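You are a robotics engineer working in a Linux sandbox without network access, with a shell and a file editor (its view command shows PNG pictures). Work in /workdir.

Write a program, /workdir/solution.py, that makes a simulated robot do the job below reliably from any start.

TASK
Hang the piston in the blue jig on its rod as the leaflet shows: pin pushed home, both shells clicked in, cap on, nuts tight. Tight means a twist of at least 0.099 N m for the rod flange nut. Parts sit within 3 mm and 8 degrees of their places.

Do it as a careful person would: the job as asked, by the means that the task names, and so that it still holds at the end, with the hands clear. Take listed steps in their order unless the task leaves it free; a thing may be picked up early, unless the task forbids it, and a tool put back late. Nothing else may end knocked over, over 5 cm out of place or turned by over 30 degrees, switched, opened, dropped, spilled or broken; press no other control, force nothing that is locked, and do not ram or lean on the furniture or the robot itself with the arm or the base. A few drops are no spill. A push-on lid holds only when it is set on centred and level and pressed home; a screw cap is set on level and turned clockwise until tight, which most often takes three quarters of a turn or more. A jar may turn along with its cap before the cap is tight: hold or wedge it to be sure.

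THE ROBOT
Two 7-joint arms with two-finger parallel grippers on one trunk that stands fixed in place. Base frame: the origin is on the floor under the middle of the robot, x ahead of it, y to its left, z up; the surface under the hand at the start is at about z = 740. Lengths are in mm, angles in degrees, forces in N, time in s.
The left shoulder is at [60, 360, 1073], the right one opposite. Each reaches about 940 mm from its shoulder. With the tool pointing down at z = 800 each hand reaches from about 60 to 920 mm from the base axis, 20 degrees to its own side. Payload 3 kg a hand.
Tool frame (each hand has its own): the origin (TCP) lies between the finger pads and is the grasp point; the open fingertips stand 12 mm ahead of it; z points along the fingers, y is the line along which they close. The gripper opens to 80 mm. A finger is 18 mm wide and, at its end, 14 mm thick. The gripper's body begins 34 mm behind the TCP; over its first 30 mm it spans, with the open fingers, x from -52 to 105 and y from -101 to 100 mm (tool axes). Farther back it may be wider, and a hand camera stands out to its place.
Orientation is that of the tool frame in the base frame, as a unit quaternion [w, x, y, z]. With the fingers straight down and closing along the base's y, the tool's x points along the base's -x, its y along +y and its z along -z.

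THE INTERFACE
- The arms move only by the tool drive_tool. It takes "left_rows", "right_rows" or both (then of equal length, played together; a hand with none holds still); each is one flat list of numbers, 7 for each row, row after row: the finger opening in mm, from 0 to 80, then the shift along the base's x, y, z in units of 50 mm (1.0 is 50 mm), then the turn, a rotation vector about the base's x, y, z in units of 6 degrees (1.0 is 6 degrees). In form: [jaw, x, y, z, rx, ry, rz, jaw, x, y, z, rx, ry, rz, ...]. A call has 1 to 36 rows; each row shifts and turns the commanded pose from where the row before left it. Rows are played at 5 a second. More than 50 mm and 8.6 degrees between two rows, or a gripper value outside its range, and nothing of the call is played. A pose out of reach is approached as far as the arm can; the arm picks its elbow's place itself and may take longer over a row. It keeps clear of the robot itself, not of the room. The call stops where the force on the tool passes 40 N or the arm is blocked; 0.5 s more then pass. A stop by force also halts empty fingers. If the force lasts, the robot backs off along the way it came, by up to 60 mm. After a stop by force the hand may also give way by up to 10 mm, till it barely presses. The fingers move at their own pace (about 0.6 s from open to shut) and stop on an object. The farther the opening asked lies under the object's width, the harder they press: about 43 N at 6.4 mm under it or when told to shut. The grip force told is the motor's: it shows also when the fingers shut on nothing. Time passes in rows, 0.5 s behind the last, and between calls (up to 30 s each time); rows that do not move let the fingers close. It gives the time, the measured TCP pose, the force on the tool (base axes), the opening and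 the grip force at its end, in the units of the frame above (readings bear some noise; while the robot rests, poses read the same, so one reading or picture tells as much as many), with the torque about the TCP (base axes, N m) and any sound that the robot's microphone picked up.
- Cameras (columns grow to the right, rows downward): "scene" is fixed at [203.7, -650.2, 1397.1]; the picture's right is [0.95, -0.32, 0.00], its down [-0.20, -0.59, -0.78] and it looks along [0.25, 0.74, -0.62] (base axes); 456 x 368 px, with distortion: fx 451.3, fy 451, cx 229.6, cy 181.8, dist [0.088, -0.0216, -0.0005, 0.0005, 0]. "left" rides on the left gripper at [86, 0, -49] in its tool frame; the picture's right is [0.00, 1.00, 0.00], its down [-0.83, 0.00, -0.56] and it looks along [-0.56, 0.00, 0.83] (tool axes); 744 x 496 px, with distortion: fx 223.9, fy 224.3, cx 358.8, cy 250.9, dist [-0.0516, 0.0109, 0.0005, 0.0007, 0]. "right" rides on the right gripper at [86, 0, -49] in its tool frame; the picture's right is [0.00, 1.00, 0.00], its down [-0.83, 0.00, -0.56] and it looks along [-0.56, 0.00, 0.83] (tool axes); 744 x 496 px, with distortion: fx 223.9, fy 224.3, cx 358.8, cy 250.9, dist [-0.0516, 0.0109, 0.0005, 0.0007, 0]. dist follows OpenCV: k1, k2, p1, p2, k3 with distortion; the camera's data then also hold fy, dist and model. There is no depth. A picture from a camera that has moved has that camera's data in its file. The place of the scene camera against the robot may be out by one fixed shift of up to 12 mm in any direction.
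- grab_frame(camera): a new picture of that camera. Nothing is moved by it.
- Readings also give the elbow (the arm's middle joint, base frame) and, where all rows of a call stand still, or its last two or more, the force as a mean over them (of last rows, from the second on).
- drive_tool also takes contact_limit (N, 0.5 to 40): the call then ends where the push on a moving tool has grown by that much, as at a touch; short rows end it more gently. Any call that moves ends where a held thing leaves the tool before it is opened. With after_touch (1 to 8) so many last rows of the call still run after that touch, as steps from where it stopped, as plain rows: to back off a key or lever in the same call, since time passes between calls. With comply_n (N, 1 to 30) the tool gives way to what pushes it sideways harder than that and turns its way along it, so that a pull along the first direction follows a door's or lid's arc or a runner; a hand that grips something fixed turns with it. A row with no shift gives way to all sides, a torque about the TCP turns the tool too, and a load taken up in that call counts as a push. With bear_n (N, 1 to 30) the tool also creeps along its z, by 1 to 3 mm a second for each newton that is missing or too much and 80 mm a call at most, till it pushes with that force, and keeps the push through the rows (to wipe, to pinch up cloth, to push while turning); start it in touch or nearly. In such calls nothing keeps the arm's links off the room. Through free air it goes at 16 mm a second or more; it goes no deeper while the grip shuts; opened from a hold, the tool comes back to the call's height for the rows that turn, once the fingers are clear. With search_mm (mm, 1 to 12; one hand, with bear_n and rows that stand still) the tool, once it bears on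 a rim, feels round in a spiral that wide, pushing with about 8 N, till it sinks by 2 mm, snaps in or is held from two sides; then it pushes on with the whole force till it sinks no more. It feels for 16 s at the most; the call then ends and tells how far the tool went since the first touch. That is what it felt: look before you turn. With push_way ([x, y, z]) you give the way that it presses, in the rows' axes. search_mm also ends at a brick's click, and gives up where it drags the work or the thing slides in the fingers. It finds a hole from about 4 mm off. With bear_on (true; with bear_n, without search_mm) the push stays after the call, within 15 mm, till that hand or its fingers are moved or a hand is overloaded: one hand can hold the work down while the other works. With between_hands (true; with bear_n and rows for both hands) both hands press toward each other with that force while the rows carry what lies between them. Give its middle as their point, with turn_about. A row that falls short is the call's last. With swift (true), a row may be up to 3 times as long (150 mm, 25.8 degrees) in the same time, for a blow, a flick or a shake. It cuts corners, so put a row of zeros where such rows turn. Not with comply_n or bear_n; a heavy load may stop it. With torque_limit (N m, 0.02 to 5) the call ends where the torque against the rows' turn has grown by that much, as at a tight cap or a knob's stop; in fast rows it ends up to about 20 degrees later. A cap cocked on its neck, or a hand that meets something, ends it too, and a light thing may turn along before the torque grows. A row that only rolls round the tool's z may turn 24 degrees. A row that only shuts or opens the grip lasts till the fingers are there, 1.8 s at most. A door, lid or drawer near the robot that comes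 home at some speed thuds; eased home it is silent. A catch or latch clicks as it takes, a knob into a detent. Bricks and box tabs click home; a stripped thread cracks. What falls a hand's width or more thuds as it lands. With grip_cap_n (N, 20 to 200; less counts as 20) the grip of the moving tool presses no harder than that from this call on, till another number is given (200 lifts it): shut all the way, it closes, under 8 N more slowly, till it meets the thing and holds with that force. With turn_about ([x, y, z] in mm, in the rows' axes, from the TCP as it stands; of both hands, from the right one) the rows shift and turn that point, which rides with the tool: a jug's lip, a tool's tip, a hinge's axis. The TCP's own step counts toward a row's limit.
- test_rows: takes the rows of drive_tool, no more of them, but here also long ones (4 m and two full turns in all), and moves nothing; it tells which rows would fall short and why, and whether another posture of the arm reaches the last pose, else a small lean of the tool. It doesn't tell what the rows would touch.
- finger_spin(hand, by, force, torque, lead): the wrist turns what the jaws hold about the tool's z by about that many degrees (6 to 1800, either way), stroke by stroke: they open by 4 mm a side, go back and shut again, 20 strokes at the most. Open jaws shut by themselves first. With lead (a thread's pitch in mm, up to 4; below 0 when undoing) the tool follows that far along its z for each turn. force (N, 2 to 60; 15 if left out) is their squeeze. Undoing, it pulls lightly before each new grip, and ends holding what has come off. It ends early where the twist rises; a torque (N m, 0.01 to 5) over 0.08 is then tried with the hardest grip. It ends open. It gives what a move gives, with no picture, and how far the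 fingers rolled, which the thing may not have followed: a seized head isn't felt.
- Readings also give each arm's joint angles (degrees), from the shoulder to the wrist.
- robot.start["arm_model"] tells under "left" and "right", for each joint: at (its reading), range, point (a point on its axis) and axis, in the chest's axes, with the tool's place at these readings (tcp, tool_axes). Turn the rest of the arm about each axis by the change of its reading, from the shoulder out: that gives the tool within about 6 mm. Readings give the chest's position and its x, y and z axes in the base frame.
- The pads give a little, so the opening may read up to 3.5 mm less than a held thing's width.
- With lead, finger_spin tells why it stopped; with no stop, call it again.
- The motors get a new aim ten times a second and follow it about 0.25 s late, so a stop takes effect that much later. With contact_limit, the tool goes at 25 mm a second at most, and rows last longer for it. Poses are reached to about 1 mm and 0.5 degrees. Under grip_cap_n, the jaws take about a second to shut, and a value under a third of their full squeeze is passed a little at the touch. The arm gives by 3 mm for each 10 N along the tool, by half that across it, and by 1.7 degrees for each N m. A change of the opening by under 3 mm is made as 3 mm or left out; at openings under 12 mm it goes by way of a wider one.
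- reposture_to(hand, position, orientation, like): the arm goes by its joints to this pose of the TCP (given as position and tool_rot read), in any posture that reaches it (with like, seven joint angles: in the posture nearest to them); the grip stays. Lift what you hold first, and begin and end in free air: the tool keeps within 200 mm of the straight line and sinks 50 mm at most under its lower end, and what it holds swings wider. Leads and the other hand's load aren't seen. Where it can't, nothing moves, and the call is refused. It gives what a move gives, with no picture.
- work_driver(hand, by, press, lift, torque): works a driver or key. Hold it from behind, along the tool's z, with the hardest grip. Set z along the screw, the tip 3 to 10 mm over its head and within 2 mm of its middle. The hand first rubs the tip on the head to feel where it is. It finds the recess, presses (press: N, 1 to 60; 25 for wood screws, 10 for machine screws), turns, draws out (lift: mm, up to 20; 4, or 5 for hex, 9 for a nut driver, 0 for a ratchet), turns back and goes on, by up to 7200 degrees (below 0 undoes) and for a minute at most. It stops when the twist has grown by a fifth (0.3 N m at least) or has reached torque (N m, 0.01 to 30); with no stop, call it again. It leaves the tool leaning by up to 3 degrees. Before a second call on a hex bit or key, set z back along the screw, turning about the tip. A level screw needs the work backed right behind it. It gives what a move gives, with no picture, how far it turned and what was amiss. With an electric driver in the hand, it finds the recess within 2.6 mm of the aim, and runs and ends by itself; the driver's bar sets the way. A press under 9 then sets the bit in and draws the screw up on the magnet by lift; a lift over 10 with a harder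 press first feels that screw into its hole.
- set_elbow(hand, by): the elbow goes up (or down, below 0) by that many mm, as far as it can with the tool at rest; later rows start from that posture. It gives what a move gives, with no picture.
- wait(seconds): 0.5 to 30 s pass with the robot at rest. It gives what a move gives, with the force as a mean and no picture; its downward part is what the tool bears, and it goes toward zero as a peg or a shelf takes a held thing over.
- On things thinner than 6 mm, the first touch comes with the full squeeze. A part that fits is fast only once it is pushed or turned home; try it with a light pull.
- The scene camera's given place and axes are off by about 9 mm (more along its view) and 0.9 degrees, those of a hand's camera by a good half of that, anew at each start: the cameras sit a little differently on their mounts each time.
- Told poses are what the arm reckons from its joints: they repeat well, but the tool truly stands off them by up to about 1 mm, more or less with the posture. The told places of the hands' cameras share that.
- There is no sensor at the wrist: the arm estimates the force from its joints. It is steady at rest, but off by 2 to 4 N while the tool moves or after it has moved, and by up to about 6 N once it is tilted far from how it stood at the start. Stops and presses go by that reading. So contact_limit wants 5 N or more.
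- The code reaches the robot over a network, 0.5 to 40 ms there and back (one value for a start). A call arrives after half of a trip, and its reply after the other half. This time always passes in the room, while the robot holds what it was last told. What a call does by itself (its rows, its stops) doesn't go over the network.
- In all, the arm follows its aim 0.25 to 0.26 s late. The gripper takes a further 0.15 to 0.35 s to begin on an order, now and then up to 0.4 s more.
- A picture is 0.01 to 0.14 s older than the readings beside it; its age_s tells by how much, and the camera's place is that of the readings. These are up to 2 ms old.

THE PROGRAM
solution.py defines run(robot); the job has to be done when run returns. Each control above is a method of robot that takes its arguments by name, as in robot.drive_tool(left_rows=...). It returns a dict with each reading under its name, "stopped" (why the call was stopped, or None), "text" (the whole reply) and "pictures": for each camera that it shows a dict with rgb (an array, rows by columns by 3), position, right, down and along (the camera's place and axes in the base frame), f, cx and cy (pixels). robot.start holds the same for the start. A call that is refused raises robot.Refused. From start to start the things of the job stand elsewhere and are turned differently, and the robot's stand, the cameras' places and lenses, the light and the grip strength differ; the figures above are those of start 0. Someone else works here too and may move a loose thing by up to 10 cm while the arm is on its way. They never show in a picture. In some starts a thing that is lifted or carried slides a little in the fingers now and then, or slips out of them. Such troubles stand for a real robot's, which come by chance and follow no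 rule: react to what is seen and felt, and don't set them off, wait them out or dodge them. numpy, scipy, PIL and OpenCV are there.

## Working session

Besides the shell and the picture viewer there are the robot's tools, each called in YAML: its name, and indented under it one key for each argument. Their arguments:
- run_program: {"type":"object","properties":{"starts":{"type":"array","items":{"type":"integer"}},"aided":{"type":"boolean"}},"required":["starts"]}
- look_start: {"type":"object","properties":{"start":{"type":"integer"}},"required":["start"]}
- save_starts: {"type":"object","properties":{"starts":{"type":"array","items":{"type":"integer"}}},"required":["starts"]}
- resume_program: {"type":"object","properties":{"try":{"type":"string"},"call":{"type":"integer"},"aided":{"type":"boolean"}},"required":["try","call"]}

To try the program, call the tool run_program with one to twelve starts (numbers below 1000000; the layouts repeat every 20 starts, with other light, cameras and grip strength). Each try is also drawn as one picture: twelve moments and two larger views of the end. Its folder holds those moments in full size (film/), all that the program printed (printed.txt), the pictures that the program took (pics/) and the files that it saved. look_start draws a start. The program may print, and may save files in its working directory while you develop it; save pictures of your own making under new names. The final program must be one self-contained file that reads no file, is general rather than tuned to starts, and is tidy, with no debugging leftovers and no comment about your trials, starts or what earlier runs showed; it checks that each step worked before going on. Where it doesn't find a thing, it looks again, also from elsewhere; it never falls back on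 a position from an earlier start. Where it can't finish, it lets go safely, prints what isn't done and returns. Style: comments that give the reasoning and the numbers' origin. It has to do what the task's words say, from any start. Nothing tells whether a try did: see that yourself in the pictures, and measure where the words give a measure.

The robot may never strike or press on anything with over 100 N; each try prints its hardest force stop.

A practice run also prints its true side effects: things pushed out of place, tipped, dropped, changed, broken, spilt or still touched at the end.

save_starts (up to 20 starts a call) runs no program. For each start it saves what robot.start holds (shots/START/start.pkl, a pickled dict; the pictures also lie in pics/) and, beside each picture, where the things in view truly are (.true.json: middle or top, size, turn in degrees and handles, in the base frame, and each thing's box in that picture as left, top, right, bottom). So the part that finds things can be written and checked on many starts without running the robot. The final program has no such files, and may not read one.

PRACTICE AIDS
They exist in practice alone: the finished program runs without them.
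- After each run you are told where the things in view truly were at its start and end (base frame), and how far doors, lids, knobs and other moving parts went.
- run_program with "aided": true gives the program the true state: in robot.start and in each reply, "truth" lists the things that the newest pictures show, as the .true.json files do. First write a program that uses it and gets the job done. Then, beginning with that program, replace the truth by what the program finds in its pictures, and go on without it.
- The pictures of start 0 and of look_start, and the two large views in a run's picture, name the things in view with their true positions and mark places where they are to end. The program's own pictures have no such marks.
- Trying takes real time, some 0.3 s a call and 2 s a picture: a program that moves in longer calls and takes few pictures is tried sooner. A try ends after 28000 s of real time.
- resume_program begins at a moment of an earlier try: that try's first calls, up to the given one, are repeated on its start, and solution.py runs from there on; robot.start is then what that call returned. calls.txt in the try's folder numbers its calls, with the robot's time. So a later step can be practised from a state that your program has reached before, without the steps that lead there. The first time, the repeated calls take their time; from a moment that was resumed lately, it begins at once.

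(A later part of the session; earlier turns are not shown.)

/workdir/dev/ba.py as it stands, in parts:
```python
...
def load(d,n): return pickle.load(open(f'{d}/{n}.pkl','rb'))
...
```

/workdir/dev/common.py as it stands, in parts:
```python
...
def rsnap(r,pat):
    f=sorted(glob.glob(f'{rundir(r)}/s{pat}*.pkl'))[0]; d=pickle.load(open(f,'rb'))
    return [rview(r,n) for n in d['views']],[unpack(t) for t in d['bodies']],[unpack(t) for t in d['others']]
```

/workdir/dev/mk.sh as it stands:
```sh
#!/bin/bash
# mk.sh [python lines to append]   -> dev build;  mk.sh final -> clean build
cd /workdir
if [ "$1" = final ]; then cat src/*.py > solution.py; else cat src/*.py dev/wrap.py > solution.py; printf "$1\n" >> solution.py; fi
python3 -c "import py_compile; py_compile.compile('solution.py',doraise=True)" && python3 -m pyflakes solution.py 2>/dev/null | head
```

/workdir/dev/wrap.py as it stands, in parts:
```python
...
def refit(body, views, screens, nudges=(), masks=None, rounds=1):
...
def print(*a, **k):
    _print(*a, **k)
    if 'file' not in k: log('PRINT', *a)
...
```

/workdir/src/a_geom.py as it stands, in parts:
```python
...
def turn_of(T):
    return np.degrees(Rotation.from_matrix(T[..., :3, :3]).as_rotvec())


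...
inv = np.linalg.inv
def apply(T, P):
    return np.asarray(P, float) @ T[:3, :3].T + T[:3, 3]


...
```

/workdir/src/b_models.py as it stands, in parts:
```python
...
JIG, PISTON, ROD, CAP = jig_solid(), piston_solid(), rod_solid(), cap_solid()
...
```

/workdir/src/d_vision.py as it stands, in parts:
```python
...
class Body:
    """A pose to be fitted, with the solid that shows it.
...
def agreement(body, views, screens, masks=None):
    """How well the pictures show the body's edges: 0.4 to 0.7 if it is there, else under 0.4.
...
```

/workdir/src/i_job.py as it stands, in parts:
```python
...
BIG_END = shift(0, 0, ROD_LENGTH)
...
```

```bash
cd /workdir && cat src/e_*.py src/b_*.py; cat dev/wrap.py; cat dev/res.py
```

```text
# ---------------------------------------------------------------------------------------------
# How the parts can lie and be held
# ---------------------------------------------------------------------------------------------

TIGHTEST = 0.8          # least clearance of the hand: the arm is only good to about that
STAND_OFF = 45.0        # the hand comes in and goes out along its z over this distance
LET_GO = 8.0            # the jaws open by this much to let go
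MOVE = 10.0             # the cost of picking a part up once; a strained posture costs 2 to 4
TIP_EDGE = shift(8.75, 0, -12.2)    # the TCP, from the tips' edge away from the camera
DOWN = ry(180)          # the tool pointing down, its camera toward the robot

# How far a fit may move a part that lies flat, one that may roll, and one that leans on something.
FLAT, ROLLING = (4, 4, 0.3, 0.05, 0.05, 10), (4, 4, 0.3, 3, 0.05, 10)
# A fit can catch on the wrong edge; it is then freed by one of these steps along the bench.
NUDGES = [(3, 0, 0, 0, 0, 0), (0, 3, 0, 0, 0, 0), (0, 0, 0, 0, 0, 6), (0, 0, 0, 0, 0, 15)]
TUMBLES = np.diag([3, 3, 3, 14, 14, 14])
LEANING, SEATED = (5, 5, 5, 15, 15, 15), (2, 2, 3, 3, 3, 5)
# The same for a part between the pads, as it was gripped and after it has slid.
HELD, SLID = (2, 0.3, 0.7, 0.3, 1.5, 0.3), (2, 0.3, 2, 0.3, 5, 0.3)

# A grip: the tool's pose in the part's frame. Only a final one can bring the part to its place.
Grip = namedtuple("Grip", "T width cost final")
# A way of lying, with the poses from which the part falls into it: (turn off it, height, cost).
Rest = namedtuple("Rest", "T prior drops", defaults=(FLAT, ()))


def grips(point, axis, leans, depth, width, cost=0.0, final=False, aside=0.0):
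    """Grips that close along one axis of the part, with the camera on either side.

    The point lies `depth` ahead of the TCP. At a lean of 180 the tool comes from the part's +z
    (from its -y when it closes along z).
    """
    across = {"x": rz(90), "y": np.eye(4), "z": rx(90)}[axis]
    return [Grip(shift(*point) @ across @ ry(lean) @ shift(aside, 0, -depth) @ rz(side),
                 width, cost, final) for lean in leans for side in (0, 180)]


class Kind:
    """A sort of part.

    Its twins are the turns that leave it as it was. The jaws come at it `slack` wider than it
    is. It is searched for in grids of `cell` mm.
    """

    def __init__(self, solid, twins, all_grips, rests, slack, cell=1.5):
        self.solid, self.twins, self.cell = solid, np.array(twins), cell
        # Leave out the grips in which the part itself would reach the gripper's body.
        itself = Room(-np.inf, [Body(solid, np.eye(4))])
        usable = [g for g in all_grips if itself.for_hand(g.T[None], 200, 200)[0] > 0]
        self.grips = np.array([twin @ g.T for g in usable for twin in twins])
        self.width, self.cost, self.final = (np.repeat(x, len(twins))
                                             for x in list(zip(*usable))[1:])
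        self.slack = np.maximum(slack, 22 - self.width)     # a shell's thin wall is curved
        self.rests = [rest._replace(
            T=solid.grounded(rest.T),
            drops=[(shift(0, 0, height) @ solid.grounded(off @ rest.T), height, cost)
                   for off, height, cost in [(np.eye(4), 0, 0), *rest.drops]]) for rest in rests]
        # Which grips take the part out of each way of lying, and at what cost they leave it there.
        self.takes = np.array([self.off_bench(rest.T, self.slack) for rest in self.rests])
        self.leaves = np.array([
            np.min([self.any_twin(np.where(self.off_bench(T, LET_GO), cost, np.inf))
                    for T, _, cost in rest.drops], 0) for rest in self.rests])

    def off_bench(self, T, slack):
        return hand_height(T @ self.grips, self.width + slack) >= TIGHTEST

    def off_level(self, T):
        """How far its far end is tilted out of the nearest way of lying."""
        ups = np.array([rest.T[2, :3] for rest in self.rests]) @ self.twins[:, :3, :3]
        return norm(ups - T[2, :3]).min() * self.solid.radius

    def any_twin(self, costs):
        """Once the part is held, a grip is as good as the best of its twins."""
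        return np.repeat(costs.reshape(-1, len(self.twins)).min(1), len(self.twins))

    def route(self, finals, home=None):
        """What is still to pay from each way of lying, and from each grip by putting it down.

        The route ends with one of the grips that have a cost in `finals`, or lying as `home`.
        """
        to_go = np.where(np.arange(len(self.rests)) == home, 0, np.inf)
        for _ in range(len(self.rests) + 1):
            after = (self.leaves + to_go[:, None]).min(0)
            by_grip = MOVE + self.cost + np.minimum(after, finals)
            to_go = np.minimum(to_go, np.where(self.takes, by_grip, np.inf).min(1))
        return to_go, after

    @cached_property
    def tilts(self):
        """Poses for the ways it may lean on something low, about 16 degrees apart."""
        ups = []
        for up in np.vstack([hemisphere(80), -hemisphere(80)]):
            if not ups or (self.twins[:, :3, :3] @ up @ np.transpose(ups)).max() < 0.98:
                ups.append(up)
        turns = [turn(unit(np.cross(up, (0, 0, 1))) * angle(up, (0, 0, 1))) for up in ups]
        poses = [self.solid.grounded(pose(R=R)) for R in turns]
        return [T for T in poses if apply(T, self.solid.middle)[2] < 45]


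HALF_TURN = [np.eye(4), rz(180)]

# The rod is held across its shank. With the camera on the small end's side, a lean of 122 keeps
# the camera over the bench when the rod stands; on the other side, 108 keeps it off the studs.
# If it has fallen on its narrow side, it is let go 26 degrees askew, past its balance at 19.
ROD_KIND = Kind(ROD, HALF_TURN, [
    *grips((0, 0, 57), "y", [122], 6, 22.8, 0.5, final=True),
    *grips((0, 0, 62), "y", [108], 5, 23.3, final=True),
    *grips((0, 0, 62), "y", [55, 90], 7, 23.3),
    *grips((0, 0, 0), "y", [55, 90, 125], 7, 27, 3),
    *grips((0, 0, 55), "x", [80], 3, 14, 0.5),
], [Rest(ry(90), FLAT, [(rx(a) @ ry(-15) @ rx(90), 3, 1) for a in (-26, 26)]), Rest(rx(75))],
    slack=18, cell=2.5)

# The pin is held by its last 9 mm, so that most of it can enter the piston.
PIN_KIND = Kind(PIN, [flip @ rx(a) for flip in HALF_TURN for a in range(0, 360, 15)], [
    *grips((-30, 0, 8), "y", [153], 0, 18, final=True),
    *grips((-29, 0, 8), "y", [160], 0, 18, 0.5, final=True),
    *grips((-20, 0, 0), "y", [90, 135], 8, 18),
    *grips((0, 0, 0), "y", [180], 9.7, 18),
], [Rest(np.eye(4)), Rest(ry(90))], slack=24)

# A shell can only be fitted while held by the edges of one end, and these are only free when it
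# lies on its back. From its edge it is tipped over, held across its ends; the camera's stalk
# keeps that turn 16 degrees short, and it falls the rest. It settles rolled by 11 degrees.
SHELL_OVERLAP = 5.5     # the fingertips reach this far down the end by which it is fitted
SHELL_KIND = Kind(SHELL, HALF_TURN, [
    *grips((0, 21.4, -0.8), "x", [180], 12.2 - SHELL_OVERLAP, 18, final=True),
    *grips((0, 21.4, -0.8), "x", [169, 191], 12.2 - SHELL_OVERLAP, 18, 0.5, final=True),
    *grips((-13, 0, -1), "y", [138], 0, 45),
    *grips((-10, 0, -3), "y", [90], 0, 45),
    *grips((-12, 0, -2), "y", [55, 70, 115], 0, 45, 0.5),
    *grips((0, 0, -3), "y", [180], 7, 45),
    *grips((0, 0, -21.4), "x", [0, 45], 6, 18, 0.5),
    *[g._replace(T=rx(a) @ g.T) for a in range(-60, 61, 30)
      for g in grips((-3, 0, -21.4), "z", [60, 90, 120], 7, 2, 1.0)],
], [Rest(ry(90)),
    Rest(rx(11), ROLLING, [(ry(16) @ rx(-11), 0, 0.5), (rx(94), 0, 3)]),
    Rest(rx(180))], slack=13)

# The cap is held at one lug, the pads a little toward the side they come from. It is turned over
# in two quarter turns, standing on its end in between.
CAP_KIND = Kind(CAP, HALF_TURN, [
    *[g for lean in range(0, 360, 12)
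      for g in grips((0, 30, 14 - 3 * np.cos(np.radians(lean))), "x", [lean], 4, 22,
                     final=abs(lean - 180) <= 48)],
    *grips((0, 33.5, 14), "z", range(0, 360, 15), 8, CAP_HEIGHT, 0.5),
], [Rest(rx(180)), Rest(rx(90)), Rest(np.eye(4)), Rest(ry(90))], slack=14, cell=2.0)
BORE_UP = 0

# A nut that lies on its side or on its head is tipped by 62 degrees, past its balance at about
# 50. It is so small that it has to be held in a corner of the pads for that.
NUT_KIND = Kind(NUT, [rz(a) for a in range(0, 360, 60)], [
    *grips((0, 0, 6), "y", [180], 9.2, 13, final=True),
    *[g for lean, off in product((160, 145), (-4, -10.5))
      for g in grips((off, 0, 1.8), "y", [lean], 12.2, 13, 1, aside=-9)],
    *grips((0, 0, 6), "y", [0], 9.2, 15),
    *grips((0, 0, 6), "x", [90], 9.2, 15),
    *[g for aside in (-5.5, 5.5) for g in grips((0, 0, 6), "x", [40, 130], 8.9, 15, aside=aside)],
], [*[Rest(T, FLAT, [(rx(a), 3, 1) for a in (-28, 28)]) for T in (np.eye(4), rx(90))],
    Rest(rx(180))], slack=16)


# ---------------------------------------------------------------------------------------------
# The things of the job. Their sizes were measured in close pictures from several sides.
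# In each part's frame x runs along its bore and z points up as it is fitted.
# ---------------------------------------------------------------------------------------------

BORE_HEIGHT = 43.0      # the piston's pin bore over the bench
ROD_LENGTH = 112.0      # small end to big end, centre to centre
SADDLE = 22.5           # radius of the big end's bore, and of the shells' backs
LINING = 20.4           # a shell's inner radius
STUD_Y, STUD_LENGTH = 30.0, 38.5
CAP_HEIGHT, NUT_HEIGHT, PIN_LENGTH = 28.0, 12.0, 56.0
BOSS_FACE = 30.0        # from the piston's axis to the outer faces of its bosses


def jig_solid():
    """Origin on the bench under the piston's axis."""
    post = np.array([[39.7, 10], [49, 10], [49, 151.8], [43, 151.8], [39.7, 147.7]])
    bolts = [Prism(2, 10, 13, circle(5, (x, y), 8), drawn=False)
             for x in (-45, 45) for y in (-55, 55)]
    return Solid(Prism(2, 1.5, 10, rect(-55.1, 55.1, -65.1, 65.1), floor=True),
                 Prism(0, -8, 8, post), Prism(0, -8, 8, post * (-1, 1)),
                 Prism(2, 10, 18, circle(38.3, n=20), drawn=False), *bolts, grain=7)


def piston_solid():
    """Crown down; origin in the middle of the pin bore."""
    boss = np.vstack([arc(14.3, 0, 180, 11), [[-16, -15], [16, -15]]]), circle(9.2, n=20)
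    skirt = np.vstack([arc(36, 44.3, 135.7, 9), arc(32.3, 135.7, 44.3, 9)])
    webs = [Prism(2, -15, 14, rect(x - 1.5, x + 1.5, y - 6, y + 6), drawn=False)
            for x in (-23.5, 23.5) for y in (-20, 20)]
    return Solid(Prism(0, 12, BOSS_FACE, *boss), Prism(0, -BOSS_FACE, -12, *boss),
                 Prism(2, -15, 23, skirt), Prism(2, -15, 23, -skirt),
                 Prism(2, -31, -14.5, circle(36, n=20), drawn=False), *webs, grain=7)


def rod_solid():
    """Origin in the small end."""
    top = ROD_LENGTH
    fork = mirrored(np.vstack([arc(SADDLE, -90, 0, 7, (0, top)), [
        [38.5, top], [38.5, top - 20], [21.3, top - 26.7], [11.3, top - 42]]]))
    flange = np.array([[11.3, top - 42], [8.1, 11], [5.6, 12.3], [8.8, top - 42]])
    web = mirrored([[10, top - 42], [7, 11.5]])
    studs = [Prism(2, top, top + STUD_LENGTH - 1, circle(3.8, (0, y), 16))
             for y in (-STUD_Y, STUD_Y)]
    return Solid(Prism(0, -11, 11, fork), Prism(0, -10.7, 10.7, circle(13.5), circle(9.3)),
                 Prism(0, -7, 7, flange), Prism(0, -7, 7, flange * (-1, 1)),
                 Prism(0, -2, 2, web, drawn=False), *studs, grain=7)


def cap_solid():
    """Origin in the middle of its joint face."""
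    side = mirrored(np.vstack([arc(SADDLE, 90, 0, 7), [[38.5, 0], [38.5, CAP_HEIGHT]]]))
    rims = [np.c_[circle(4.7, (0, y), 16), np.full(16, z)]
            for y in (-STUD_Y, STUD_Y) for z in (0, CAP_HEIGHT)]
    return Solid(Prism(0, -11, 11, side), grain=6,
                 lines=np.vstack([np.stack([rim, np.roll(rim, 1, 0)], 1) for rim in rims]))


def board_solid():
    """Origin on the bench under its middle; two V cradles at its -y end, pin rails at +y."""
    wedge = np.array([[4, 8], [26, 8], [26, 22]])
    cradles = [Prism(0, x - 5, x + 5, wedge * (s, 1) + (-35, 0))
               for x in (-22, 22) for s in (-1, 1)]
    rails = [Prism(2, 8, 13, rect(-15, 15, y - 1.5, y + 1.5), drawn=False, floor=True)
             for y in (29, 51)]
    return Solid(Prism(2, 0.5, 8, rect(-40, 40, -75, 75), floor=True), *cradles, *rails, grain=7)


def leaflet_solid():
    """Origin on the bench under its foot. Its rim and the frame printed in it are matched."""
    rim = np.array([[151, -210, 265], [0, -210, 3], [0, 210, 3], [151, 210, 265]])
    printed = np.array([[139, -203, 244], [3.5, -203, 9], [3.5, 203, 9], [139, 203, 244]])
    stand = Prism(1, -209, 209, np.array([[1, 0], [190, 0], [160, 265], [153, 265]]), drawn=False)
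    return Solid(stand, grain=20,
                 lines=np.vstack([np.stack([c[:-1], c[1:]], 1) for c in (rim, printed)]))


def shell_solid(side):
    """Origin on its axis, hollow side up (side 1) or down. Its ends stop 2 degrees short."""
    wall = np.vstack([arc(SADDLE - 0.1, -178, -2, 13), arc(LINING, -2, -178, 13)])
    return Solid(Prism(0, -9, 9, wall * side))


JIG, PISTON, ROD, CAP = jig_solid(), piston_solid(), rod_solid(), cap_solid()
BOARD, LEAFLET, SHELL = board_solid(), leaflet_solid(), shell_solid(1)
PIN_ON_BOARD = shift(0, 40, 17)
TRAY = Solid(Prism(2, 0, 30, rect(-55, 55, -60, 60), rect(-52, 52, -57, 57)), grain=10)
# The next work place along the bench, seen from the jig: a leaflet, a jig and flat parts.
NEIGHBOUR = Solid(Prism(2, 0, 270, rect(200, 420, -800, -405), drawn=False),
                  Prism(2, 0, 140, rect(-100, 200, -700, -530), drawn=False),
                  Prism(2, 0, 8, rect(-210, -90, -700, -490), drawn=False), grain=30)
PIN = Solid(Prism(0, -27.7, 27.7, circle(8.9), circle(5.3)), grain=7)
# A nut's origin is in the middle of its flange's face. Along y it measures 13 mm between the
# jaws and when it lies on its side, though that is where its hexagon shows two corners.
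NUT = Solid(Prism(2, 2.7, NUT_HEIGHT, arc(7.4, 30, 330, 6), circle(4, n=16)),
            Prism(2, 0, 2.7, circle(7.6, n=16), circle(4, n=16)))
NUT.skin = Prism(2, 0, NUT_HEIGHT, circle(7.4, n=6)).skin(6)


def hand_solid(opening):
    """The fingers and the front of the gripper in the tool frame, as things that hide others."""
    finger = np.array([[-0.5, 10], [14.5, 10], [15, -7], [26.5, -22], [26.5, -34], [8.5, -34],
                       [8.5, -20], [14, -19], [7, -7], [-0.5, -7]]) + (opening / 2, 0)
    return Solid(*[Prism(0, -9.5, 9.5, finger * (s, 1), drawn=False) for s in (-1, 1)],
                 Prism(2, -60, -33, rect(-25, 25, -104, 104), drawn=False))


def pad_solid(opening):
    """The sharp borders of the dark finger pads, in the tool frame."""
    far, toe = (-8.45, 7.9, -5.8), (7.5, 9.45, 10.15)
    lines = np.array([(far, (8.45, 8.05, -5.6)), (far, (-8.45, 0.5, -5.8)),
                      (toe, (8.45, 9.15, -5.6)), (toe, (7.5, 0.5, 10.15))]) + (0, opening / 2, 0)
    return Solid(lines=np.vstack([lines, lines * (1, -1, 1)]))


# ======== dev logging (not part of the final program) ========
import pickle, time, functools, traceback
np.set_printoptions(suppress=True, precision=1, linewidth=200)
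_LOG = open('log.txt', 'w'); _S = {'call': 0, 'truth': {}, 'depth': 0, 'n': 0, 't': 0}
def log(*a): print(' ' * _S['depth'] + ' '.join(str(x) for x in a), file=_LOG, flush=True)
def _p(T): return '%s' % T[:3, 3].round(1).tolist()
def _tilt(T): return 'tilt %.0f yaw %.0f' % (angle(T[:3, 2], (0, 0, -1)), np.degrees(np.arctan2(-T[1, 0], -T[0, 0])))
_NAMES = {'rod': 'connecting rod', 'cap': 'rod cap', 'pin': 'wrist pin', 'copper shell': 'copper bearing shell', 'silver shell': 'silver bearing shell', 'first nut': 'nut', 'second nut': 'nut', 'piston': 'piston'}
def _true(name, p):
    c = [t for t in _S['truth'] if t['name'].endswith(_NAMES[name])]
    if not c: return ''
    t = min(c, key=lambda t: norm(np.array(t['centre']) - p))
    return 'TRUE-est %s tilt %s yaw %s' % ((np.array(t['centre']) - p).round(1).tolist(), t['tilt'], t['yaw'])
def _mid(b): return (b.solid.skin.min(0) + b.solid.skin.max(0)) / 2
def _wrap(cls, name, after=None, before=None):
    f = getattr(cls, name)
    @functools.wraps(f)
    def g(*a, **k):
        if before: log(before(*a, **k))
        _S['depth'] += bool(before); t = time.process_time()
        try: r = f(*a, **k)
        finally: _S['depth'] -= bool(before)
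        if after:
            x = after(r, *a, **k); dt = time.process_time() - t
            if x: log(x, '(cpu %.0fs)' % dt if dt > 2 else '')
        return r
    setattr(cls, name, g)
_call = Arm.call
def _call2(self, control, **k):
    _S['call'] += 1; err = ''
    try: err = x = _call(self, control, **k); err = x * x.startswith('refused'); return x
    except Setback as e: err = 'SETBACK ' + str(e); raise
    finally:
        r = self.readings; h = self.side
        opt = {a: b for a, b in k.items() if not a.endswith('_rows') and a not in ('hand', 'position', 'orientation', 'like', 'push_way')}
        extra = {a: (r[a] if a == 'fingers rolled' else r.pop(a)) for a in list(r) if not a.startswith(('left', 'right', 'chest', 'text', 'pictures', 'stopped', 'truth', 'time', 'stops so', 'arm_model'))}
        log('#%d t%.0f %s %s%s' % (_S['call'], r['time'], h[0], control[:5], opt or ''), _p(self.tool), 'w', self.width, 'F', r[h + '_wrist_force'], 'J', self.joints.round().astype(int).tolist(),
            ('like %s' % np.round(k['like']).astype(int).tolist()) if 'like' in k and np.abs(self.joints - k['like']).max() > 5 else '', (r['stopped'] or '')[:(50 if 'as much as' in (r['stopped'] or '') else 300)], extra or '', err)
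Arm.call = _call2
class _Robot:
    def __init__(s, r): s.r = r; s.start = r.start; s.Refused = r.Refused
    def __getattr__(s, n): return getattr(s.r, n)
    def grab_frame(s, **k):
        x = s.r.grab_frame(**k); _S['call'] += 1; _S['truth'] = x.get('truth', []); _S['pic'] = x['pictures'][k['camera']]; return x
_look = Arm.look
def _look2(self):
    v = _look(self); _S['n'] += 1; v.n = _S['n']
    cv2.imwrite('v%03d.jpg' % v.n, _S['pic']['rgb'][:, :, ::-1], [1, 98, cv2.IMWRITE_JPEG_SAMPLING_FACTOR, cv2.IMWRITE_JPEG_SAMPLING_FACTOR_444])
    pickle.dump(dict(pic={k: x for k, x in _S['pic'].items() if k != 'rgb'}, tool=v.tool, opening=v.opening, mount=self.mount.T, side=self.side, truth=_S['truth']), open('v%03d.pkl' % v.n, 'wb'))
    log('view', v.n); return v
Arm.look = _look2
def _dump(tag, views, bodies, scene):
    names = {id(b): n for n, b in scene.fixed.items()}; names.update({id(p.body): p.name for p in scene.loose})
    def pack(b): return (names.get(id(b), '?'), b.T, b.held, [(p.axis, p.lo, p.hi, p.loops, p.drawn, p.floor) for p in b.solid.prisms], b.solid.lines, b.prior, b.frame, b.pivot)
    pickle.dump(dict(views=[v.n for v in views], bodies=[pack(b) for b in bodies if b], others=[pack(b) for b in scene.bodies(*bodies)]), open('s%03d_%s.pkl' % (views[-1].n, tag.replace(' ', '_')), 'wb'))
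def _located(r, self, part, views, centre, half):
    _dump('loc_' + part.name, views, [part.body], self)
    if not r: return 'locate %s half %s: NONE %s' % (part.name, half, _true(part.name, np.array(centre)))
    b = part.body; m = apply(b.T, _mid(b))
    return 'locate %s half %s: %s up %s score %.2f %s %s' % (part.name, half, m.round(1).tolist(), b.T[2, :3].round(2).tolist(), b.score, 'LEAN' * bool(b.prior[2] == 5), _true(part.name, m))
_wrap(Scene, 'locate', _located)
_wrap(Scene, 'calibrate', lambda r, s, v: 'calibrate %s jig %s piston %s %.2f %.2f mounts %s' % (r, _p(s.fixed['jig'].T), _p(s.fixed['piston'].T), s.fixed['jig'].score, s.fixed['piston'].score, [x.mount.offset() for x in (v[0], v[-1])]))
_wrap(Scene, 'find_fixtures', lambda r, s, v: 'fixtures %s' % [(n, _p(b.T), round(b.score, 2)) for n, b in s.fixed.items() if n in ('leaflet', 'tray', 'board')])
_refit = refit
def refit(body, views, screens, nudges=(), masks=None, rounds=1):
    b = _refit(body, views, screens, nudges, masks, rounds)
    if masks: return b
    if b.held and len(nudges): log('slid? %.2f' % b.score, (apply(b.T, b.pivot) - apply(body.T, body.pivot)).round(1).tolist(), turn_of(b.T @ inv(body.T))[1].round()); return b
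    d = inv(body.T) @ b.T
    T = b.placed(views[-1]); nm = {id(PISTON): 'piston', id(ROD): 'rod', id(CAP): 'cap', id(PIN): 'pin', id(NUT): 'first nut'}.get(id(b.solid), 'rod' if len(b.solid.prisms) > 7 else 'cap' if len(b.solid.prisms) == 2 else 'copper shell')
    mid = {'rod': (0, 0, 68.5), 'piston': (0, 0, -4)}.get(nm, _mid(b)); m = apply(T, mid)
    if nm == 'copper shell': nm = min(('copper shell', 'silver shell'), key=lambda n: min([norm(np.array(t['centre']) - m) for t in _S['truth'] if t['name'].endswith(_NAMES[n])] + [999]))
    log('refit', nm, 'held' * b.held, 'score %.2f' % b.score, 'moved', (apply(b.T, b.pivot) - apply(body.T, body.pivot)).round(1).tolist(), turn_of(b.T @ inv(body.T)).round(1).tolist(), 'at', m.round(1).tolist(), _true(nm, m))
    _dump('refit_' + nm + '_held' * b.held, views, [b, body], _S['scene']); return b
for _n in ('survey', 'look_around'): _wrap(Hands, _n, before=lambda *a, n=_n: n.upper())
_wrap(Hands, 'pick', before=lambda s, p, o: 'PICK %s %s grip %d open %.0f cost %.1f %s %s' % (p.name, o.arm.side, o.index // len(p.kind.twins), o.opened, o.cost, _p(o.tool), _tilt(o.tool)))
_wrap(Hands, 'approach', before=lambda s, p, r: 'APPROACH %s to_go %s' % (p.name, r.to_go))
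_wrap(Hands, 'drag', before=lambda s, p, r: 'DRAG %s' % p.name)
_wrap(Hands, 'put_down', before=lambda s, a: 'PUT DOWN %s' % a.part.name)
_wrap(Hands, 'plan_drop', lambda r, *a: 'drop cost %.1f at %s tool %s up %s' % (r[0].cost, _p(r[1]), _tilt(r[0].tool), r[2].T[2, :3].round(2).tolist()))
_wrap(Hands, 'choose', lambda r, s, p, *a: 'CHOSE to %s: %s #%d cost %.1f %s %s' % (p, r.arm.side, r.index, r.cost, _p(r.tool), _tilt(r.tool)))
_wrap(Hands, 'hop', lambda r, s, a, g, q: None if r else 'HOP FAILED to %s %s' % (_p(g), _tilt(g)))
for _n in ('look_over', 'make_room', 'fit_rod', 'fit_pin', 'fit_copper', 'fit_silver', 'fit_cap', 'fit_nut', 'square_up', 'stand_back', 'line_up'): _wrap(Job, _n, before=lambda *a, n=_n: '=== ' + n)
_print = print
def print(*a, **k):
    _print(*a, **k)
    if 'file' not in k: log('PRINT', *a)
def run(robot):
    r = _Robot(robot)
    if RESUME:
        R = pickle.loads(bytes.fromhex(RESUME)); r.start = dict(robot.start, arm_model=R['arm_model']); r.start.update(R['chest'])
        r.start['pictures'] = {s: robot.grab_frame(camera=s)['pictures'][s] for s in ('left', 'right')}
    job = Job(r); _S['scene'] = sc = job.scene; t = time.process_time()
    if RESUME:
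        sc.floor = 740.; parts = {p.name: p for p in sc.loose}; sc.loose = [parts[n] for n in R['loose']]
        for name, T, held, prisms, lines, prior, frame, pivot in R['bodies']:
            b = Body(Solid(*[Prism(a, lo, hi, *map(np.array, loops), drawn=dr, floor=fl) for a, lo, hi, loops, dr, fl in prisms], lines=lines), np.array(T), prior, np.array(frame), pivot); b.score = 0.5
            if name in R['loose']:
                if name == 'cap' and len(prisms) > 1: parts[name].solid = b.solid
                b.solid = parts[name].solid; parts[name].body = b
            else:
                b.solid = {'jig': JIG, 'piston': PISTON, 'board': BOARD, 'tray': TRAY, 'leaflet': LEAFLET, 'neighbour': NEIGHBOUR}.get(name, b.solid); sc.fixed[name] = b
        for a in job.hands.arms: a.mount.T = np.array(R['mounts'][a.side]); a.jaw = a.width
        for n, p in R['last'].items(): parts[n].last = np.array(p, float); parts[n].body = None
        job.steps = job.steps[R['step']:]
    if STEPS: job.steps = job.steps[:STEPS] + job.steps[-1:]
    try: job.run()
    except Exception: print(traceback.format_exc()[-700:])
    print('calls %d views %d time %.0f cpu %.0f' % (_S['call'], _S['n'], job.hands.arms[0].readings['time'], time.process_time() - t))
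STEPS = 0; RESUME = None
# res.py RUN SNAP STEP LOOSE LAST -> a line for mk.sh that restores the state for resume_program
import sys,pickle,glob,numpy as np
r,snap,step,loose,last=sys.argv[1:6]; d=glob.glob(f'/workdir/runs/{r}*')[0]
S=pickle.load(open(sorted(glob.glob(f'{d}/s{snap}*.pkl'))[0],'rb')); M={}
for f in sorted(glob.glob(d+'/v*.pkl')): p=pickle.load(open(f,'rb')); M[p['side']]=p['mount']
def plain(x):
    if isinstance(x,np.ndarray): return x.tolist()
    if isinstance(x,np.generic): return x.item()
    if isinstance(x,(list,tuple)): return [plain(y) for y in x]
    if isinstance(x,dict): return {k:plain(v) for k,v in x.items()}
    return x
st=pickle.load(open('/workdir/shots/0/start.pkl','rb'))
R=dict(bodies=[b for b in S['others']+S['bodies'] if not b[2]],mounts=M,step=int(step),loose=loose.split(','),last=eval(last),arm_model=st['arm_model'],chest={k:st[k] for k in st if k.startswith('chest')})
print("RESUME='%s'"%pickle.dumps(plain(R)).hex())
```

```bash
cd /workdir && ls runs/043_start78 | head -80; grep -nE 'refit|PRINT|===|locate' runs/043_start78/log.txt | head -50; cat dev/t_loc.py; cat dev/ed.py
```

```text
calls.txt
film
film.png
log.txt
pics
printed.txt
s003_loc_rod.pkl
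s005_loc_rod.pkl
s006_refit_rod_held.pkl
s008_loc_rod.pkl
s010_loc_rod.pkl
s012_refit_piston.pkl
s012_refit_rod.pkl
s012_refit_rod_held.pkl
s013_refit_rod.pkl
solution.py
v001.jpg
v001.pkl
v002.jpg
v002.pkl
v003.jpg
v003.pkl
v004.jpg
v004.pkl
v005.jpg
v005.pkl
v006.jpg
v006.pkl
v007.jpg
v007.pkl
v008.jpg
v008.pkl
v009.jpg
v009.pkl
v010.jpg
v010.pkl
v011.jpg
v011.pkl
v012.jpg
v012.pkl
v013.jpg
v013.pkl
v014.jpg
v014.pkl
v015.jpg
v015.pkl
v016.jpg
v016.pkl
v017.jpg
v017.pkl
v018.jpg
v018.pkl
v019.jpg
v019.pkl
1:=== fit_rod
15: locate rod half (150, 150): [581.0, 222.6, 771.1] up [0.0, 0.97, 0.26] score 0.61  TRUE-est [1.0, -0.6, -0.1] tilt 75 yaw 78.0 (cpu 5s)
32:  locate rod half (25, 25): [580.9, 223.7, 771.1] up [0.0, 0.97, 0.26] score 0.64  TRUE-est [1.1, -1.7, -0.1] tilt 75 yaw 78.0 (cpu 5s)
43:  refit rod held score 0.65 moved [-0.1, 0.1, 0.1] [-0.1, -0.2, -0.2] at [481.4, 204.1, 820.1] TRUE-est [0.6, -2.1, 0.9] tilt 77 yaw 90.0
54:  locate rod half (25, 25): [475.2, 229.9, 751.0] up [-1.0, 0.0, 0.0] score 0.68  TRUE-est [0.8, -1.9, -0.0] tilt 90 yaw -160.0 (cpu 6s)
59:  locate rod half (25, 25): [475.0, 229.4, 751.0] up [-1.0, 0.0, 0.0] score 0.67  TRUE-est [1.0, -1.4, -0.0] tilt 90 yaw -160.0 (cpu 4s)
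79: refit rod held score 0.45 moved [0.1, -0.0, -0.0] [-0.1, 0.2, 0.0] at [650.0, 54.0, 892.1] TRUE-est [-0.0, -2.0, 2.9] tilt 0 yaw 1.0
80: refit rod  score 0.64 moved [-0.4, 0.0, -0.0] [-0.0, -0.0, -0.1] at [649.8, 51.4, 808.5] TRUE-est [0.2, 0.6, 86.5] tilt 0 yaw 1.0
81: refit piston  score 0.63 moved [0.1, -0.0, -0.0] [-0.0, 0.0, -0.1] at [649.9, 51.4, 779.0] TRUE-est [0.1, -1.4, 0.0] tilt 0 yaw -180.0
89: refit rod  score 0.32 moved [-0.9, 0.4, -0.0] [-0.1, -0.0, 1.1] at [649.0, 51.7, 851.4] TRUE-est [1.0, -0.7, -0.4] tilt 0 yaw 0.0
90:PRINT Setback: the rod does not stand in the piston
91:=== fit_rod
108:PRINT Setback: the right arm fell short
109:=== fit_rod
118:PRINT Setback: the right arm was stopped (stopped in row 1 (right hand): the force on the tool passed its limit at 46 N (t)
119:=== fit_rod
126:PRINT Setback: the right arm was stopped (stopped in row 1 (right hand): the force on the tool passed its limit at 54 N (t)
127:=== fit_rod
134:PRINT Setback: the right arm was stopped (stopped in row 1 (right hand): the force on the tool passed its limit at 58 N (t)
135:=== fit_rod
142:PRINT Setback: the right arm was stopped (stopped in row 1 (right hand): the force on the tool passed its limit at 51 N (t)
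143:=== stand_back
149:PRINT Not done: stand the rod in the piston
150:PRINT calls 111 views 19 time 279 cpu 39
# t_loc.py RUNGLOB [name pattern] : re-run locate on the near snapshots
exec(open('/workdir/dev/common.py').read())
import re
NAMES = {'rod': 'connecting rod', 'cap': 'rod cap', 'pin': 'wrist pin', 'copper shell': 'copper bearing shell', 'silver shell': 'silver bearing shell', 'first nut': 'nut', 'second nut': 'nut'}
KINDS={'rod':ROD_KIND,'cap':CAP_KIND,'pin':PIN_KIND,'copper shell':SHELL_KIND,'silver shell':SHELL_KIND,'first nut':NUT_KIND,'second nut':NUT_KIND}
SOL={'jig':JIG,'piston':PISTON,'board':BOARD,'tray':TRAY,'leaflet':LEAFLET,'neighbour':NEIGHBOUR}
if os.environ.get('X'): exec(os.environ['X'])
def scene_of(os_,name):
    part=Part(name,KINDS[name],{'copper shell':True,'silver shell':False}.get(name)); sc=Scene([part]); sc.floor=740.
    for k,b in enumerate(os_):
        if b.name in SOL: b.solid=SOL[b.name]
        sc.fixed[b.name if b.name not in sc.fixed else b.name+str(k)]=b
    return sc,part
if __name__=='__main__':
  items=[]
  for f in sorted(glob.glob(f'/workdir/runs/{sys.argv[1]}/s*_loc_*.pkl')):
    if len(sys.argv)>2 and not re.search(sys.argv[2],f): continue
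    d=pickle.load(open(f,'rb'))
    if len(d['views'])>3: continue
    r=f.split('/')[-2]; tag=f.split('/')[-1][1:-4]; name=tag[8:].replace('_',' ')
    vs,bs,os_=rsnap(r,tag); sc,part=scene_of(os_,name)
    tr=[t for t in vs[-1].truth if t['name'].endswith(NAMES[name])]
    if not tr: continue
    ref=apply(bs[0].T,part.solid.middle) if bs else vs[-1].tool[:3,3]
    t=min(tr,key=lambda t:norm(np.array(t['centre'])-ref)); c=np.array(t['centre']); t0=time.time()
    ok=sc.locate(part,vs,c+(3,-3,0),(25,25)); mid=(part.solid.skin.min(0)+part.solid.skin.max(0))/2
    old='%s %s'%((c-apply(bs[0].T,mid)).round(1),bs[0].T[2,:3].round(2)) if bs else ''
    print(r,tag,'tilt',t['tilt'],'|',('err %s up %s sc %.2f %s'%((c-apply(part.body.T,mid)).round(1),part.body.T[2,:3].round(2),part.body.score,'LEAN'*bool(part.body.prior[2]==5))) if ok else 'NONE','| old',old,'%.0fs'%(time.time()-t0),flush=True)
    if ok: items.append((vs[-1],[part.body],r[:3]+tag,os_))
  if items: draw(items[:12],cols=min(4,len(items)),size=(400,340))
import glob
def _f(k): return '/workdir/'+k if '/' in k else glob.glob('/workdir/src/%s_*.py'%k)[0]
def rep(k,old,new):
    f=_f(k); s=open(f).read(); assert s.count(old)==1,(s.count(old),old[:80]); open(f,'w').write(s.replace(old,new))
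def between_(k,a,b,new):
    "replace from a (inclusive) up to b (exclusive)"
    f=_f(k); s=open(f).read(); assert s.count(a)==1,(s.count(a),a); i=s.index(a); j=s.index(b,i) if b else len(s); open(f,'w').write(s[:i]+new+s[j:])
```

```bash
cd /workdir && cat dev/common.py | head -60; cat > dev/t_rodchk.py <<'EOF'
__name__='x'; exec(open('/workdir/dev/t_loc.py').read())
for f in sorted(glob.glob('/workdir/runs/04[0-3]*/s*_refit_rod.pkl')):
    d=pickle.load(open(f,'rb'))
    if len(d['views'])!=1: continue
    r=f.split('/')[-2]; tag=f.split('/')[-1][1:-4]
    vs,bs,os_=rsnap(r,tag)
    piston=[b for b in os_ if b.name=='piston'][0]
    screens=[b for b in os_ if b.name!='rod']
    tr=[t for t in vs[-1].truth if t['name'].endswith('connecting rod')]
    out=[]
    for nud,rounds in (((),1),([(2,0,0,0,0,0),(0,2,0,0,0,0),(0,0,0,0,0,5)],2)):
        rod=Body(ROD,piston.T,(1,1,0.3,0.3,0.3,2),piston.T,BIG_END[:3,3])
        b=refit(rod,vs,screens,nud,rounds=rounds)
        m=apply(b.T,(0,0,68.5))
        out.append('%.2f %s %s'%(b.score,(np.array(tr[0]['centre'])-m).round(1) if tr else '', turn_of(b.T@inv(piston.T)).round(1)))
    print(r,tag,'tilt',tr and tr[0]['tilt'],'yaw',tr and tr[0]['yaw'],' | '.join(out),flush=True)
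EOF
python3 dev/t_rodchk.py
```

```text
import sys,pickle,glob,json,time,os
G={}
def build(*extra):
    fs=sorted(glob.glob('/workdir/src/*.py'))
    return ''.join(open(f).read() for f in fs)
for f in sorted(glob.glob('/workdir/src/*.py')): exec(compile(open(f).read(),f,'exec'),globals())
np.set_printoptions(suppress=True,precision=2,linewidth=170)
def newmount(): return Body(None,np.eye(4),[6,6,6,.7,.7,.7])
def loadview(d,n,mounts):
    p=pickle.load(open(f'{d}/{n}.pkl','rb')); h=p['hand']; q=p['poses'][h+'_tool_rot']
    v=View(p,pose(p['poses'][h+'_position'],Rotation.from_quat([*q[1:],q[0]]).as_matrix()),p['poses'][h+'_width'],mounts[h]); v.n=n; v.raw=p['rgb']; return v
def truth(s):
    T={}
    for c in ['scene','right','left']:
        for t in json.load(open(f'/workdir/shots/{s%20}/pics/000_{c}.true.json'))['things']: T.setdefault((t['name'],tuple(t['centre'])),t)
    return list(T.values())
def draw(items,cols=3,size=(500,400),out='/workdir/dev/v.png',gain=1.3,maxs=7):
    # items: (view, bodies[, title])
    ims=[]
    for it in items:
        v,bs=it[:2]
        uvs=[edge_points(b,v,list(bs)+list(it[3] if len(it)>3 else []),2.0)[1] for b in bs]
        uv=np.vstack([u for u in uvs]+[np.zeros((0,2))])
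        if len(uv)==0: uv=np.array([[0,0],v.size])
        c=(uv.max(0)+uv.min(0))/2; s=min(maxs,(np.array(size)/((uv.max(0)-uv.min(0))*1.15+10)).min())
        M=np.array([[-s,0,size[0]/2+s*c[0]],[0,-s,size[1]/2+s*c[1]]])
        im=cv2.warpAffine(np.clip(v.rgb[:,:,::-1]*gain,0,255).astype(np.uint8),M,size,flags=cv2.INTER_CUBIC)
        for u,col in zip(uvs,[(0,255,0),(0,0,255),(255,255,0),(255,0,255),(0,255,255)]*5):
            for q in u@M[:,:2].T+M[:,2]: cv2.rectangle(im,(int(round(q[0])),int(round(q[1]))),(int(round(q[0]))+(s>3),int(round(q[1]))+(s>3)),col,-1)
        cv2.putText(im,str(it[2]) if len(it)>2 else str(getattr(v,'n','')),(4,14),0,0.5,(0,255,255)); ims.append(im)
    while len(ims)%cols: ims.append(ims[0]*0)
    cv2.imwrite(out,np.vstack([np.hstack(ims[i:i+cols]) for i in range(0,len(ims),cols)]))
def rundir(r): return sorted(glob.glob(f'/workdir/runs/{r}*'))[0]
_M={}
def rview(r,n,mounts=None):
    d=rundir(r); p=pickle.load(open(f'{d}/v{n:03d}.pkl','rb'))
    pic=dict(p['pic']); pic['rgb']=cv2.imread(f'{d}/v{n:03d}.jpg')[:,:,::-1]
    if mounts is None: m=newmount(); m.T=p['mount'].copy()
    else: m=mounts[p['side']]
    v=View(pic,p['tool'],p['opening'],m); v.n=n; v.side=p['side']; v.truth=p['truth']; v.logged=p['mount']; return v
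def unpack(t):
    name,T,held,prisms,lines,prior,frame,pivot=t
    b=Body(Solid(*[Prism(a,lo,hi,*loops,drawn=dr,floor=fl) for a,lo,hi,loops,dr,fl in prisms],lines=lines),T,prior,frame,pivot,held); b.name=name; return b
def rsnap(r,pat):
    f=sorted(glob.glob(f'{rundir(r)}/s{pat}*.pkl'))[0]; d=pickle.load(open(f,'rb'))
    return [rview(r,n) for n in d['views']],[unpack(t) for t in d['bodies']],[unpack(t) for t in d['others']]
041_start66 023_refit_rod tilt 0 yaw 0.0 0.55 [ 1.2  2.  -0.4] [-0.   0.1 -0.2] | 0.59 [ 1.2  2.4 -0.4] [-0.  -0.1  0.2]
041_start68 018_refit_rod tilt 0 yaw 0.0 0.59 [-0.2 -0.1 -0.5] [-0.2 -0.   0.4] | 0.59 [-0.2 -0.1 -0.5] [-0.2 -0.   0.4]
041_start69 021_refit_rod tilt 0 yaw 0.0 0.58 [ 1.   1.1 -0.4] [-0.1 -0.1  0. ] | 0.58 [ 1.   1.1 -0.4] [-0.1 -0.1  0. ]
041_start70 018_refit_rod tilt 0 yaw 0.0 0.64 [-0.6 -0.6 -0.5] [ 0.  -0.   0.4] | 0.64 [-0.6 -0.6 -0.5] [ 0.  -0.   0.4]
041_start71 021_refit_rod tilt 0 yaw 0.0 0.59 [ 0.4  0.3 -0.5] [-0.  -0.1  0.2] | 0.59 [ 0.4  0.3 -0.5] [-0.  -0.1  0.2]
041_start72 039_refit_rod tilt 0 yaw 0.0 0.59 [-0.5  0.1 -0.5] [ 0.  -0.1 -0. ] | 0.59 [-0.5  0.1 -0.5] [ 0.  -0.1 -0. ]
041_start73 023_refit_rod tilt 0 yaw 0.0 0.59 [ 0.1  0.7 -0.5] [-0.  -0.1  0.5] | 0.59 [ 0.1  0.7 -0.5] [-0.  -0.1  0.5]
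041_start86 018_refit_rod tilt 0 yaw 0.0 0.61 [-1.  -0.3 -0.5] [ 0.  -0.3  0.4] | 0.61 [-1.  -0.3 -0.5] [ 0.  -0.3  0.4]
042_start74 045_refit_rod tilt 0 yaw 0.0 0.57 [-0.4 -0.5 -0.5] [-0.  -0.1  0.2] | 0.57 [-0.4 -0.5 -0.5] [-0.  -0.1  0.2]
042_start75 018_refit_rod tilt 0 yaw 0.0 0.61 [ 0.2  0.9 -0.5] [-0.  -0.   0.1] | 0.61 [ 0.2  0.9 -0.5] [-0.  -0.   0.1]
042_start76 026_refit_rod tilt 0 yaw -180.0 0.63 [ 0.1  0.7 -0.5] [-0.   0.  -0.5] | 0.63 [ 0.1  0.7 -0.5] [-0.   0.  -0.5]
042_start77 036_refit_rod tilt 0 yaw 0.0 0.58 [ 0.9 -0.9 -0.5] [ 0.2 -0.1 -0.3] | 0.58 [ 0.9 -0.9 -0.5] [ 0.2 -0.1 -0.3]
042_start78 140_refit_rod tilt 0 yaw -180.0 0.59 [-0.6 -1.9 -0.5] [ 0.  -0.   0.5] | 0.59 [-0.6 -1.9 -0.5] [ 0.  -0.   0.5]
042_start79 018_refit_rod tilt 0 yaw 0.0 0.63 [ 0.6  1.5 -0.4] [-0.2 -0.2  0.3] | 0.63 [ 0.6  1.5 -0.4] [-0.2 -0.2  0.3]
042_start80 023_refit_rod tilt 0 yaw -179.0 0.63 [ 1.1  1.2 -1.2] [0.  0.  0.2] | 0.63 [ 1.1  1.2 -1.2] [0.  0.  0.2]
042_start84 018_refit_rod tilt 0 yaw 0.0 0.61 [-0.4 -0.1 -0.5] [ 0.1 -0.1  0.1] | 0.61 [-0.4 -0.1 -0.5] [ 0.1 -0.1  0.1]
043_start78 013_refit_rod tilt 0 yaw 0.0 0.32 [ 1.  -0.7 -0.4] [-0.1 -0.   1.1] | 0.60 [ 0.9 -2.3 -0.4] [ 0.1 -0.1  0.3]
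```

```bash
cd /workdir && for r in runs/04[12]*; do echo -n "$(basename $r): "; grep -E 'refit (rod|piston|cap)  score' $r/log.txt | awk '{printf "%s%s ", substr($2,1,1), $4}'; echo; done
```

```text
041_start66: r0.65 p0.63 r0.62 p0.62 r0.56 r0.70 p0.46 r0.65 p0.47 r0.60 r0.54 c0.66 c0.71 r0.57 r0.57 r0.54 r0.55 r0.23 r0.54 
041_start68: r0.60 p0.60 r0.59 r0.62 p0.48 r0.69 p0.57 r0.60 r0.49 c0.65 c0.64 r0.55 r0.52 r0.25 r0.53 r0.53 r0.34 r0.50 
041_start69: r0.59 p0.62 r0.58 r0.63 p0.35 p0.35 r0.62 p0.46 r0.52 r0.48 c0.56 c0.53 r0.59 r0.55 r0.34 r0.54 r0.56 r0.48 
041_start70: r0.60 p0.55 r0.64 r0.65 p0.44 p0.44 r0.67 p0.51 r0.63 r0.57 c0.62 c0.71 r0.61 r0.57 r0.41 r0.60 r0.57 r0.26 r0.58 
041_start71: r0.63 p0.66 r0.60 r0.63 p0.42 p0.42 r0.69 p0.53 r0.61 r0.50 c0.67 c0.69 r0.60 r0.59 r0.29 r0.53 r0.59 r0.35 r0.54 
041_start72: r0.62 p0.63 r0.59 r0.69 p0.52 r0.67 p0.48 r0.56 r0.49 c0.57 c0.62 r0.27 r0.27 r0.62 r0.32 r0.55 r0.53 r0.17 r0.56 
041_start73: r0.71 p0.69 r0.59 r0.70 p0.52 r0.66 p0.46 r0.57 r0.45 r0.45 c0.75 c0.68 r0.38 r0.38 r0.55 r0.48 r0.53 r0.26 r0.54 
041_start86: r0.71 p0.69 r0.61 r0.70 p0.49 r0.64 p0.48 r0.61 r0.55 c0.67 c0.72 r0.58 r0.59 r0.33 r0.58 r0.57 r0.55 
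042_start74: r0.68 p0.65 r0.57 r0.67 p0.46 r0.65 p0.47 r0.61 r0.56 c0.56 c0.62 r0.61 
042_start75: r0.60 p0.60 r0.61 r0.66 p0.52 r0.65 p0.51 r0.58 r0.46 c0.60 c0.67 r0.58 r0.56 r0.56 r0.53 r0.23 r0.55 
042_start76: r0.69 p0.60 r0.64 r0.67 p0.42 p0.42 r0.66 p0.49 r0.65 r0.53 c0.62 c0.64 r0.62 r0.56 r0.29 r0.54 r0.56 r0.51 
042_start77: r0.71 p0.72 r0.58 r0.67 p0.51 r0.67 p0.54 r0.58 r0.49 c0.66 c0.64 r0.62 r0.54 r0.32 r0.53 r0.51 r0.32 r0.50 
042_start78: r0.62 p0.60 r0.59 r0.64 p0.27 p0.31 r0.65 p0.45 p0.45 r0.64 r0.55 c0.71 c0.64 r0.62 r0.63 r0.28 r0.56 r0.58 r0.49 
042_start79: r0.65 p0.69 r0.63 r0.67 p0.51 r0.65 p0.48 r0.63 r0.58 c0.70 c0.67 r0.61 r0.59 r0.56 r0.55 r0.30 r0.53 
042_start80: r0.65 p0.63 r0.67 p0.60 r0.63 r0.61 p0.52 r0.63 p0.50 r0.51 r0.53 c0.67 c0.54 r0.60 r0.49 r0.51 r0.50 r0.16 r0.50 
042_start84: r0.69 p0.69 r0.61 r0.66 p0.54 r0.66 p0.55 r0.59 r0.57 c0.55 c0.61 r0.62 r0.59 r0.37 r0.54 r0.60 r0.37 r0.52 
```

```bash
cd /workdir && cat > dev/t_sight.py <<'EOF'
__name__='x'; exec(open('/workdir/dev/t_loc.py').read())
for f in sorted(glob.glob('/workdir/runs/0[34][0-9]*/s*_refit_rod.pkl')+glob.glob('/workdir/runs/0[34][0-9]*/s*_refit_piston.pkl')):
    d=pickle.load(open(f,'rb'))
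    if len(d['views'])==1: continue
    r=f.split('/')[-2]; tag=f.split('/')[-1][1:-4]
    if r<'038': continue
    vs,bs,os_=rsnap(r,tag)
    if len(bs)<2 or bs[1].prior is None: continue
    host=bs[1]; name='piston' if 'piston' in tag else 'connecting rod'
    if 'rod' in tag and host.T[2,3]<760: continue
    screens=[b for b in os_ if b.name!=host.name]
    s=agreement(bs[0],vs,screens)
    if s>0.42: continue
    tr=[t for t in vs[-1].truth if t['name'].endswith(name)]
    out=[]
    for nud,rounds in (([(0,0,0,0,0,5),(0,0,0,0,0,10)],1),([(2,0,0,0,0,0),(0,2,0,0,0,0),(0,0,0,0,0,5),(0,0,0,0,0,10)],2)):
        b=refit(host,vs,screens,nud,rounds=rounds)
        m=apply(b.T,(0,0,68.5 if 'rod' in tag else -4))
        out.append('%.2f %s %s'%(b.score,(np.array(tr[0]['centre'])-m).round(1) if tr else '', turn_of(b.T@inv(host.T)).round(1)))
    print(r,tag,len(vs),'yaw',tr and tr[0]['yaw'],' | '.join(out),flush=True)
EOF
timeout 570 python3 dev/t_sight.py
```

```text
038_start49 025_refit_piston 2 yaw -180.0 0.37 [ 0.8 -0.1 -0.1] [-0. -0. -0.] | 0.37 [ 0.8 -0.1 -0.1] [-0. -0. -0.]
038_start52 065_refit_rod 2 yaw 0.0 0.34 [ 0.6  0.4 -0.5] [0.  0.  3.9] | 0.37 [-0.4  0.3 -0.5] [0.  0.  2.2]
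038_start54 090_refit_piston 2 yaw -180.0 0.32 [ 0.4 -0.5 -0.1] [ 0.  -0.  -0.2] | 0.32 [ 0.4 -0.5 -0.1] [ 0.  -0.  -0.2]
038_start54 092_refit_piston 2 yaw -180.0 0.44 [0.1 0.  0.1] [ 0.  -0.   0.5] | 0.44 [0.1 0.  0.1] [ 0.  -0.   0.5]
038_start56 043_refit_piston 2 yaw -180.0 0.44 [-0.5 -0.8  0.3] [-0.  0. -0.] | 0.44 [-0.5 -0.8  0.3] [-0.  0. -0.]
039_start49 025_refit_piston 2 yaw 180.0 0.38 [ 0.7 -0.2 -0. ] [-0.  -0.  -0.1] | 0.43 [ 2.7 -0.2 -0. ] [ 0.  -0.  -0.1]
039_start62 028_refit_piston 2 yaw -180.0 0.43 [0.2 1.9 0. ] [0.  0.  0.3] | 0.43 [0.2 1.9 0. ] [0.  0.  0.3]
039_start66 022_refit_piston 2 yaw 180.0 0.44 [-0.2  0.   0.3] [ 0.  -0.   0.2] | 0.44 [-0.2  0.   0.3] [ 0.  -0.   0.2]
039_start67 035_refit_rod 2 yaw 1.0 0.30 [ 2.4 -0.4 -0.4] [ 0.  -0.1 -3.7] | 0.61 [ 0.2 -0.3 -0.4] [0.1 0.  0.8]
039_start67 037_refit_rod 2 yaw 1.0 0.32 [ 2.9 -0.5 -0.4] [ 0.  -0.1  5.9] | 0.58 [ 0.7 -0.  -0.4] [-0.   0.4  0.5]
039_start67 039_refit_rod 2 yaw 1.0 0.36 [ 3.1 -0.9 -0.4] [-0.  -0.  -6.3] | 0.71 [-0.2  0.1 -0.4] [-0.   0.1  0.6]
041_start66 027_refit_piston 2 yaw 180.0 0.46 [-0.2 -0.2  0.3] [ 0.  -0.   0.3] | 0.46 [-0.2 -0.2  0.3] [ 0.  -0.   0.3]
041_start69 025_refit_piston 2 yaw 180.0 0.37 [ 0.7  0.2 -0.2] [ 0. -0. -0.] | 0.37 [ 0.7  0.2 -0.2] [ 0. -0. -0.]
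041_start71 025_refit_piston 2 yaw 180.0 0.42 [-0.5 -0.   0. ] [-0.   0.  -0.1] | 0.42 [-0.5 -0.   0. ] [-0.   0.  -0.1]
041_start72 078_refit_rod 2 yaw -1.0 0.27 [ 1.   1.  -0.5] [-0.   0.   0.4] | 0.27 [ 1.   1.  -0.5] [-0.   0.   0.4]
041_start73 074_refit_rod 2 yaw 1.0 0.38 [-0.9  0.5 -0.5] [0.  0.  0.4] | 0.38 [-0.9  0.5 -0.5] [0.  0.  0.4]
042_start74 049_refit_piston 2 yaw -180.0 0.45 [-0.6 -0.4 -0. ] [-0.  -0.   0.1] | 0.45 [-0.6 -0.4 -0. ] [-0.  -0.   0.1]
042_start76 030_refit_piston 2 yaw -180.0 0.41 [-0.3  0.2 -0.1] [-0.  -0.   0.2] | 0.53 [-2.5  1.7 -0.1] [-0.   0.  -0.3]
042_start78 144_refit_piston 2 yaw -180.0 0.32 [-0.3 -1.3  0.1] [ 0.  -0.   4.8] | 0.34 [-2.3 -1.3  0. ] [ 0.  -0.  -0.3]
```

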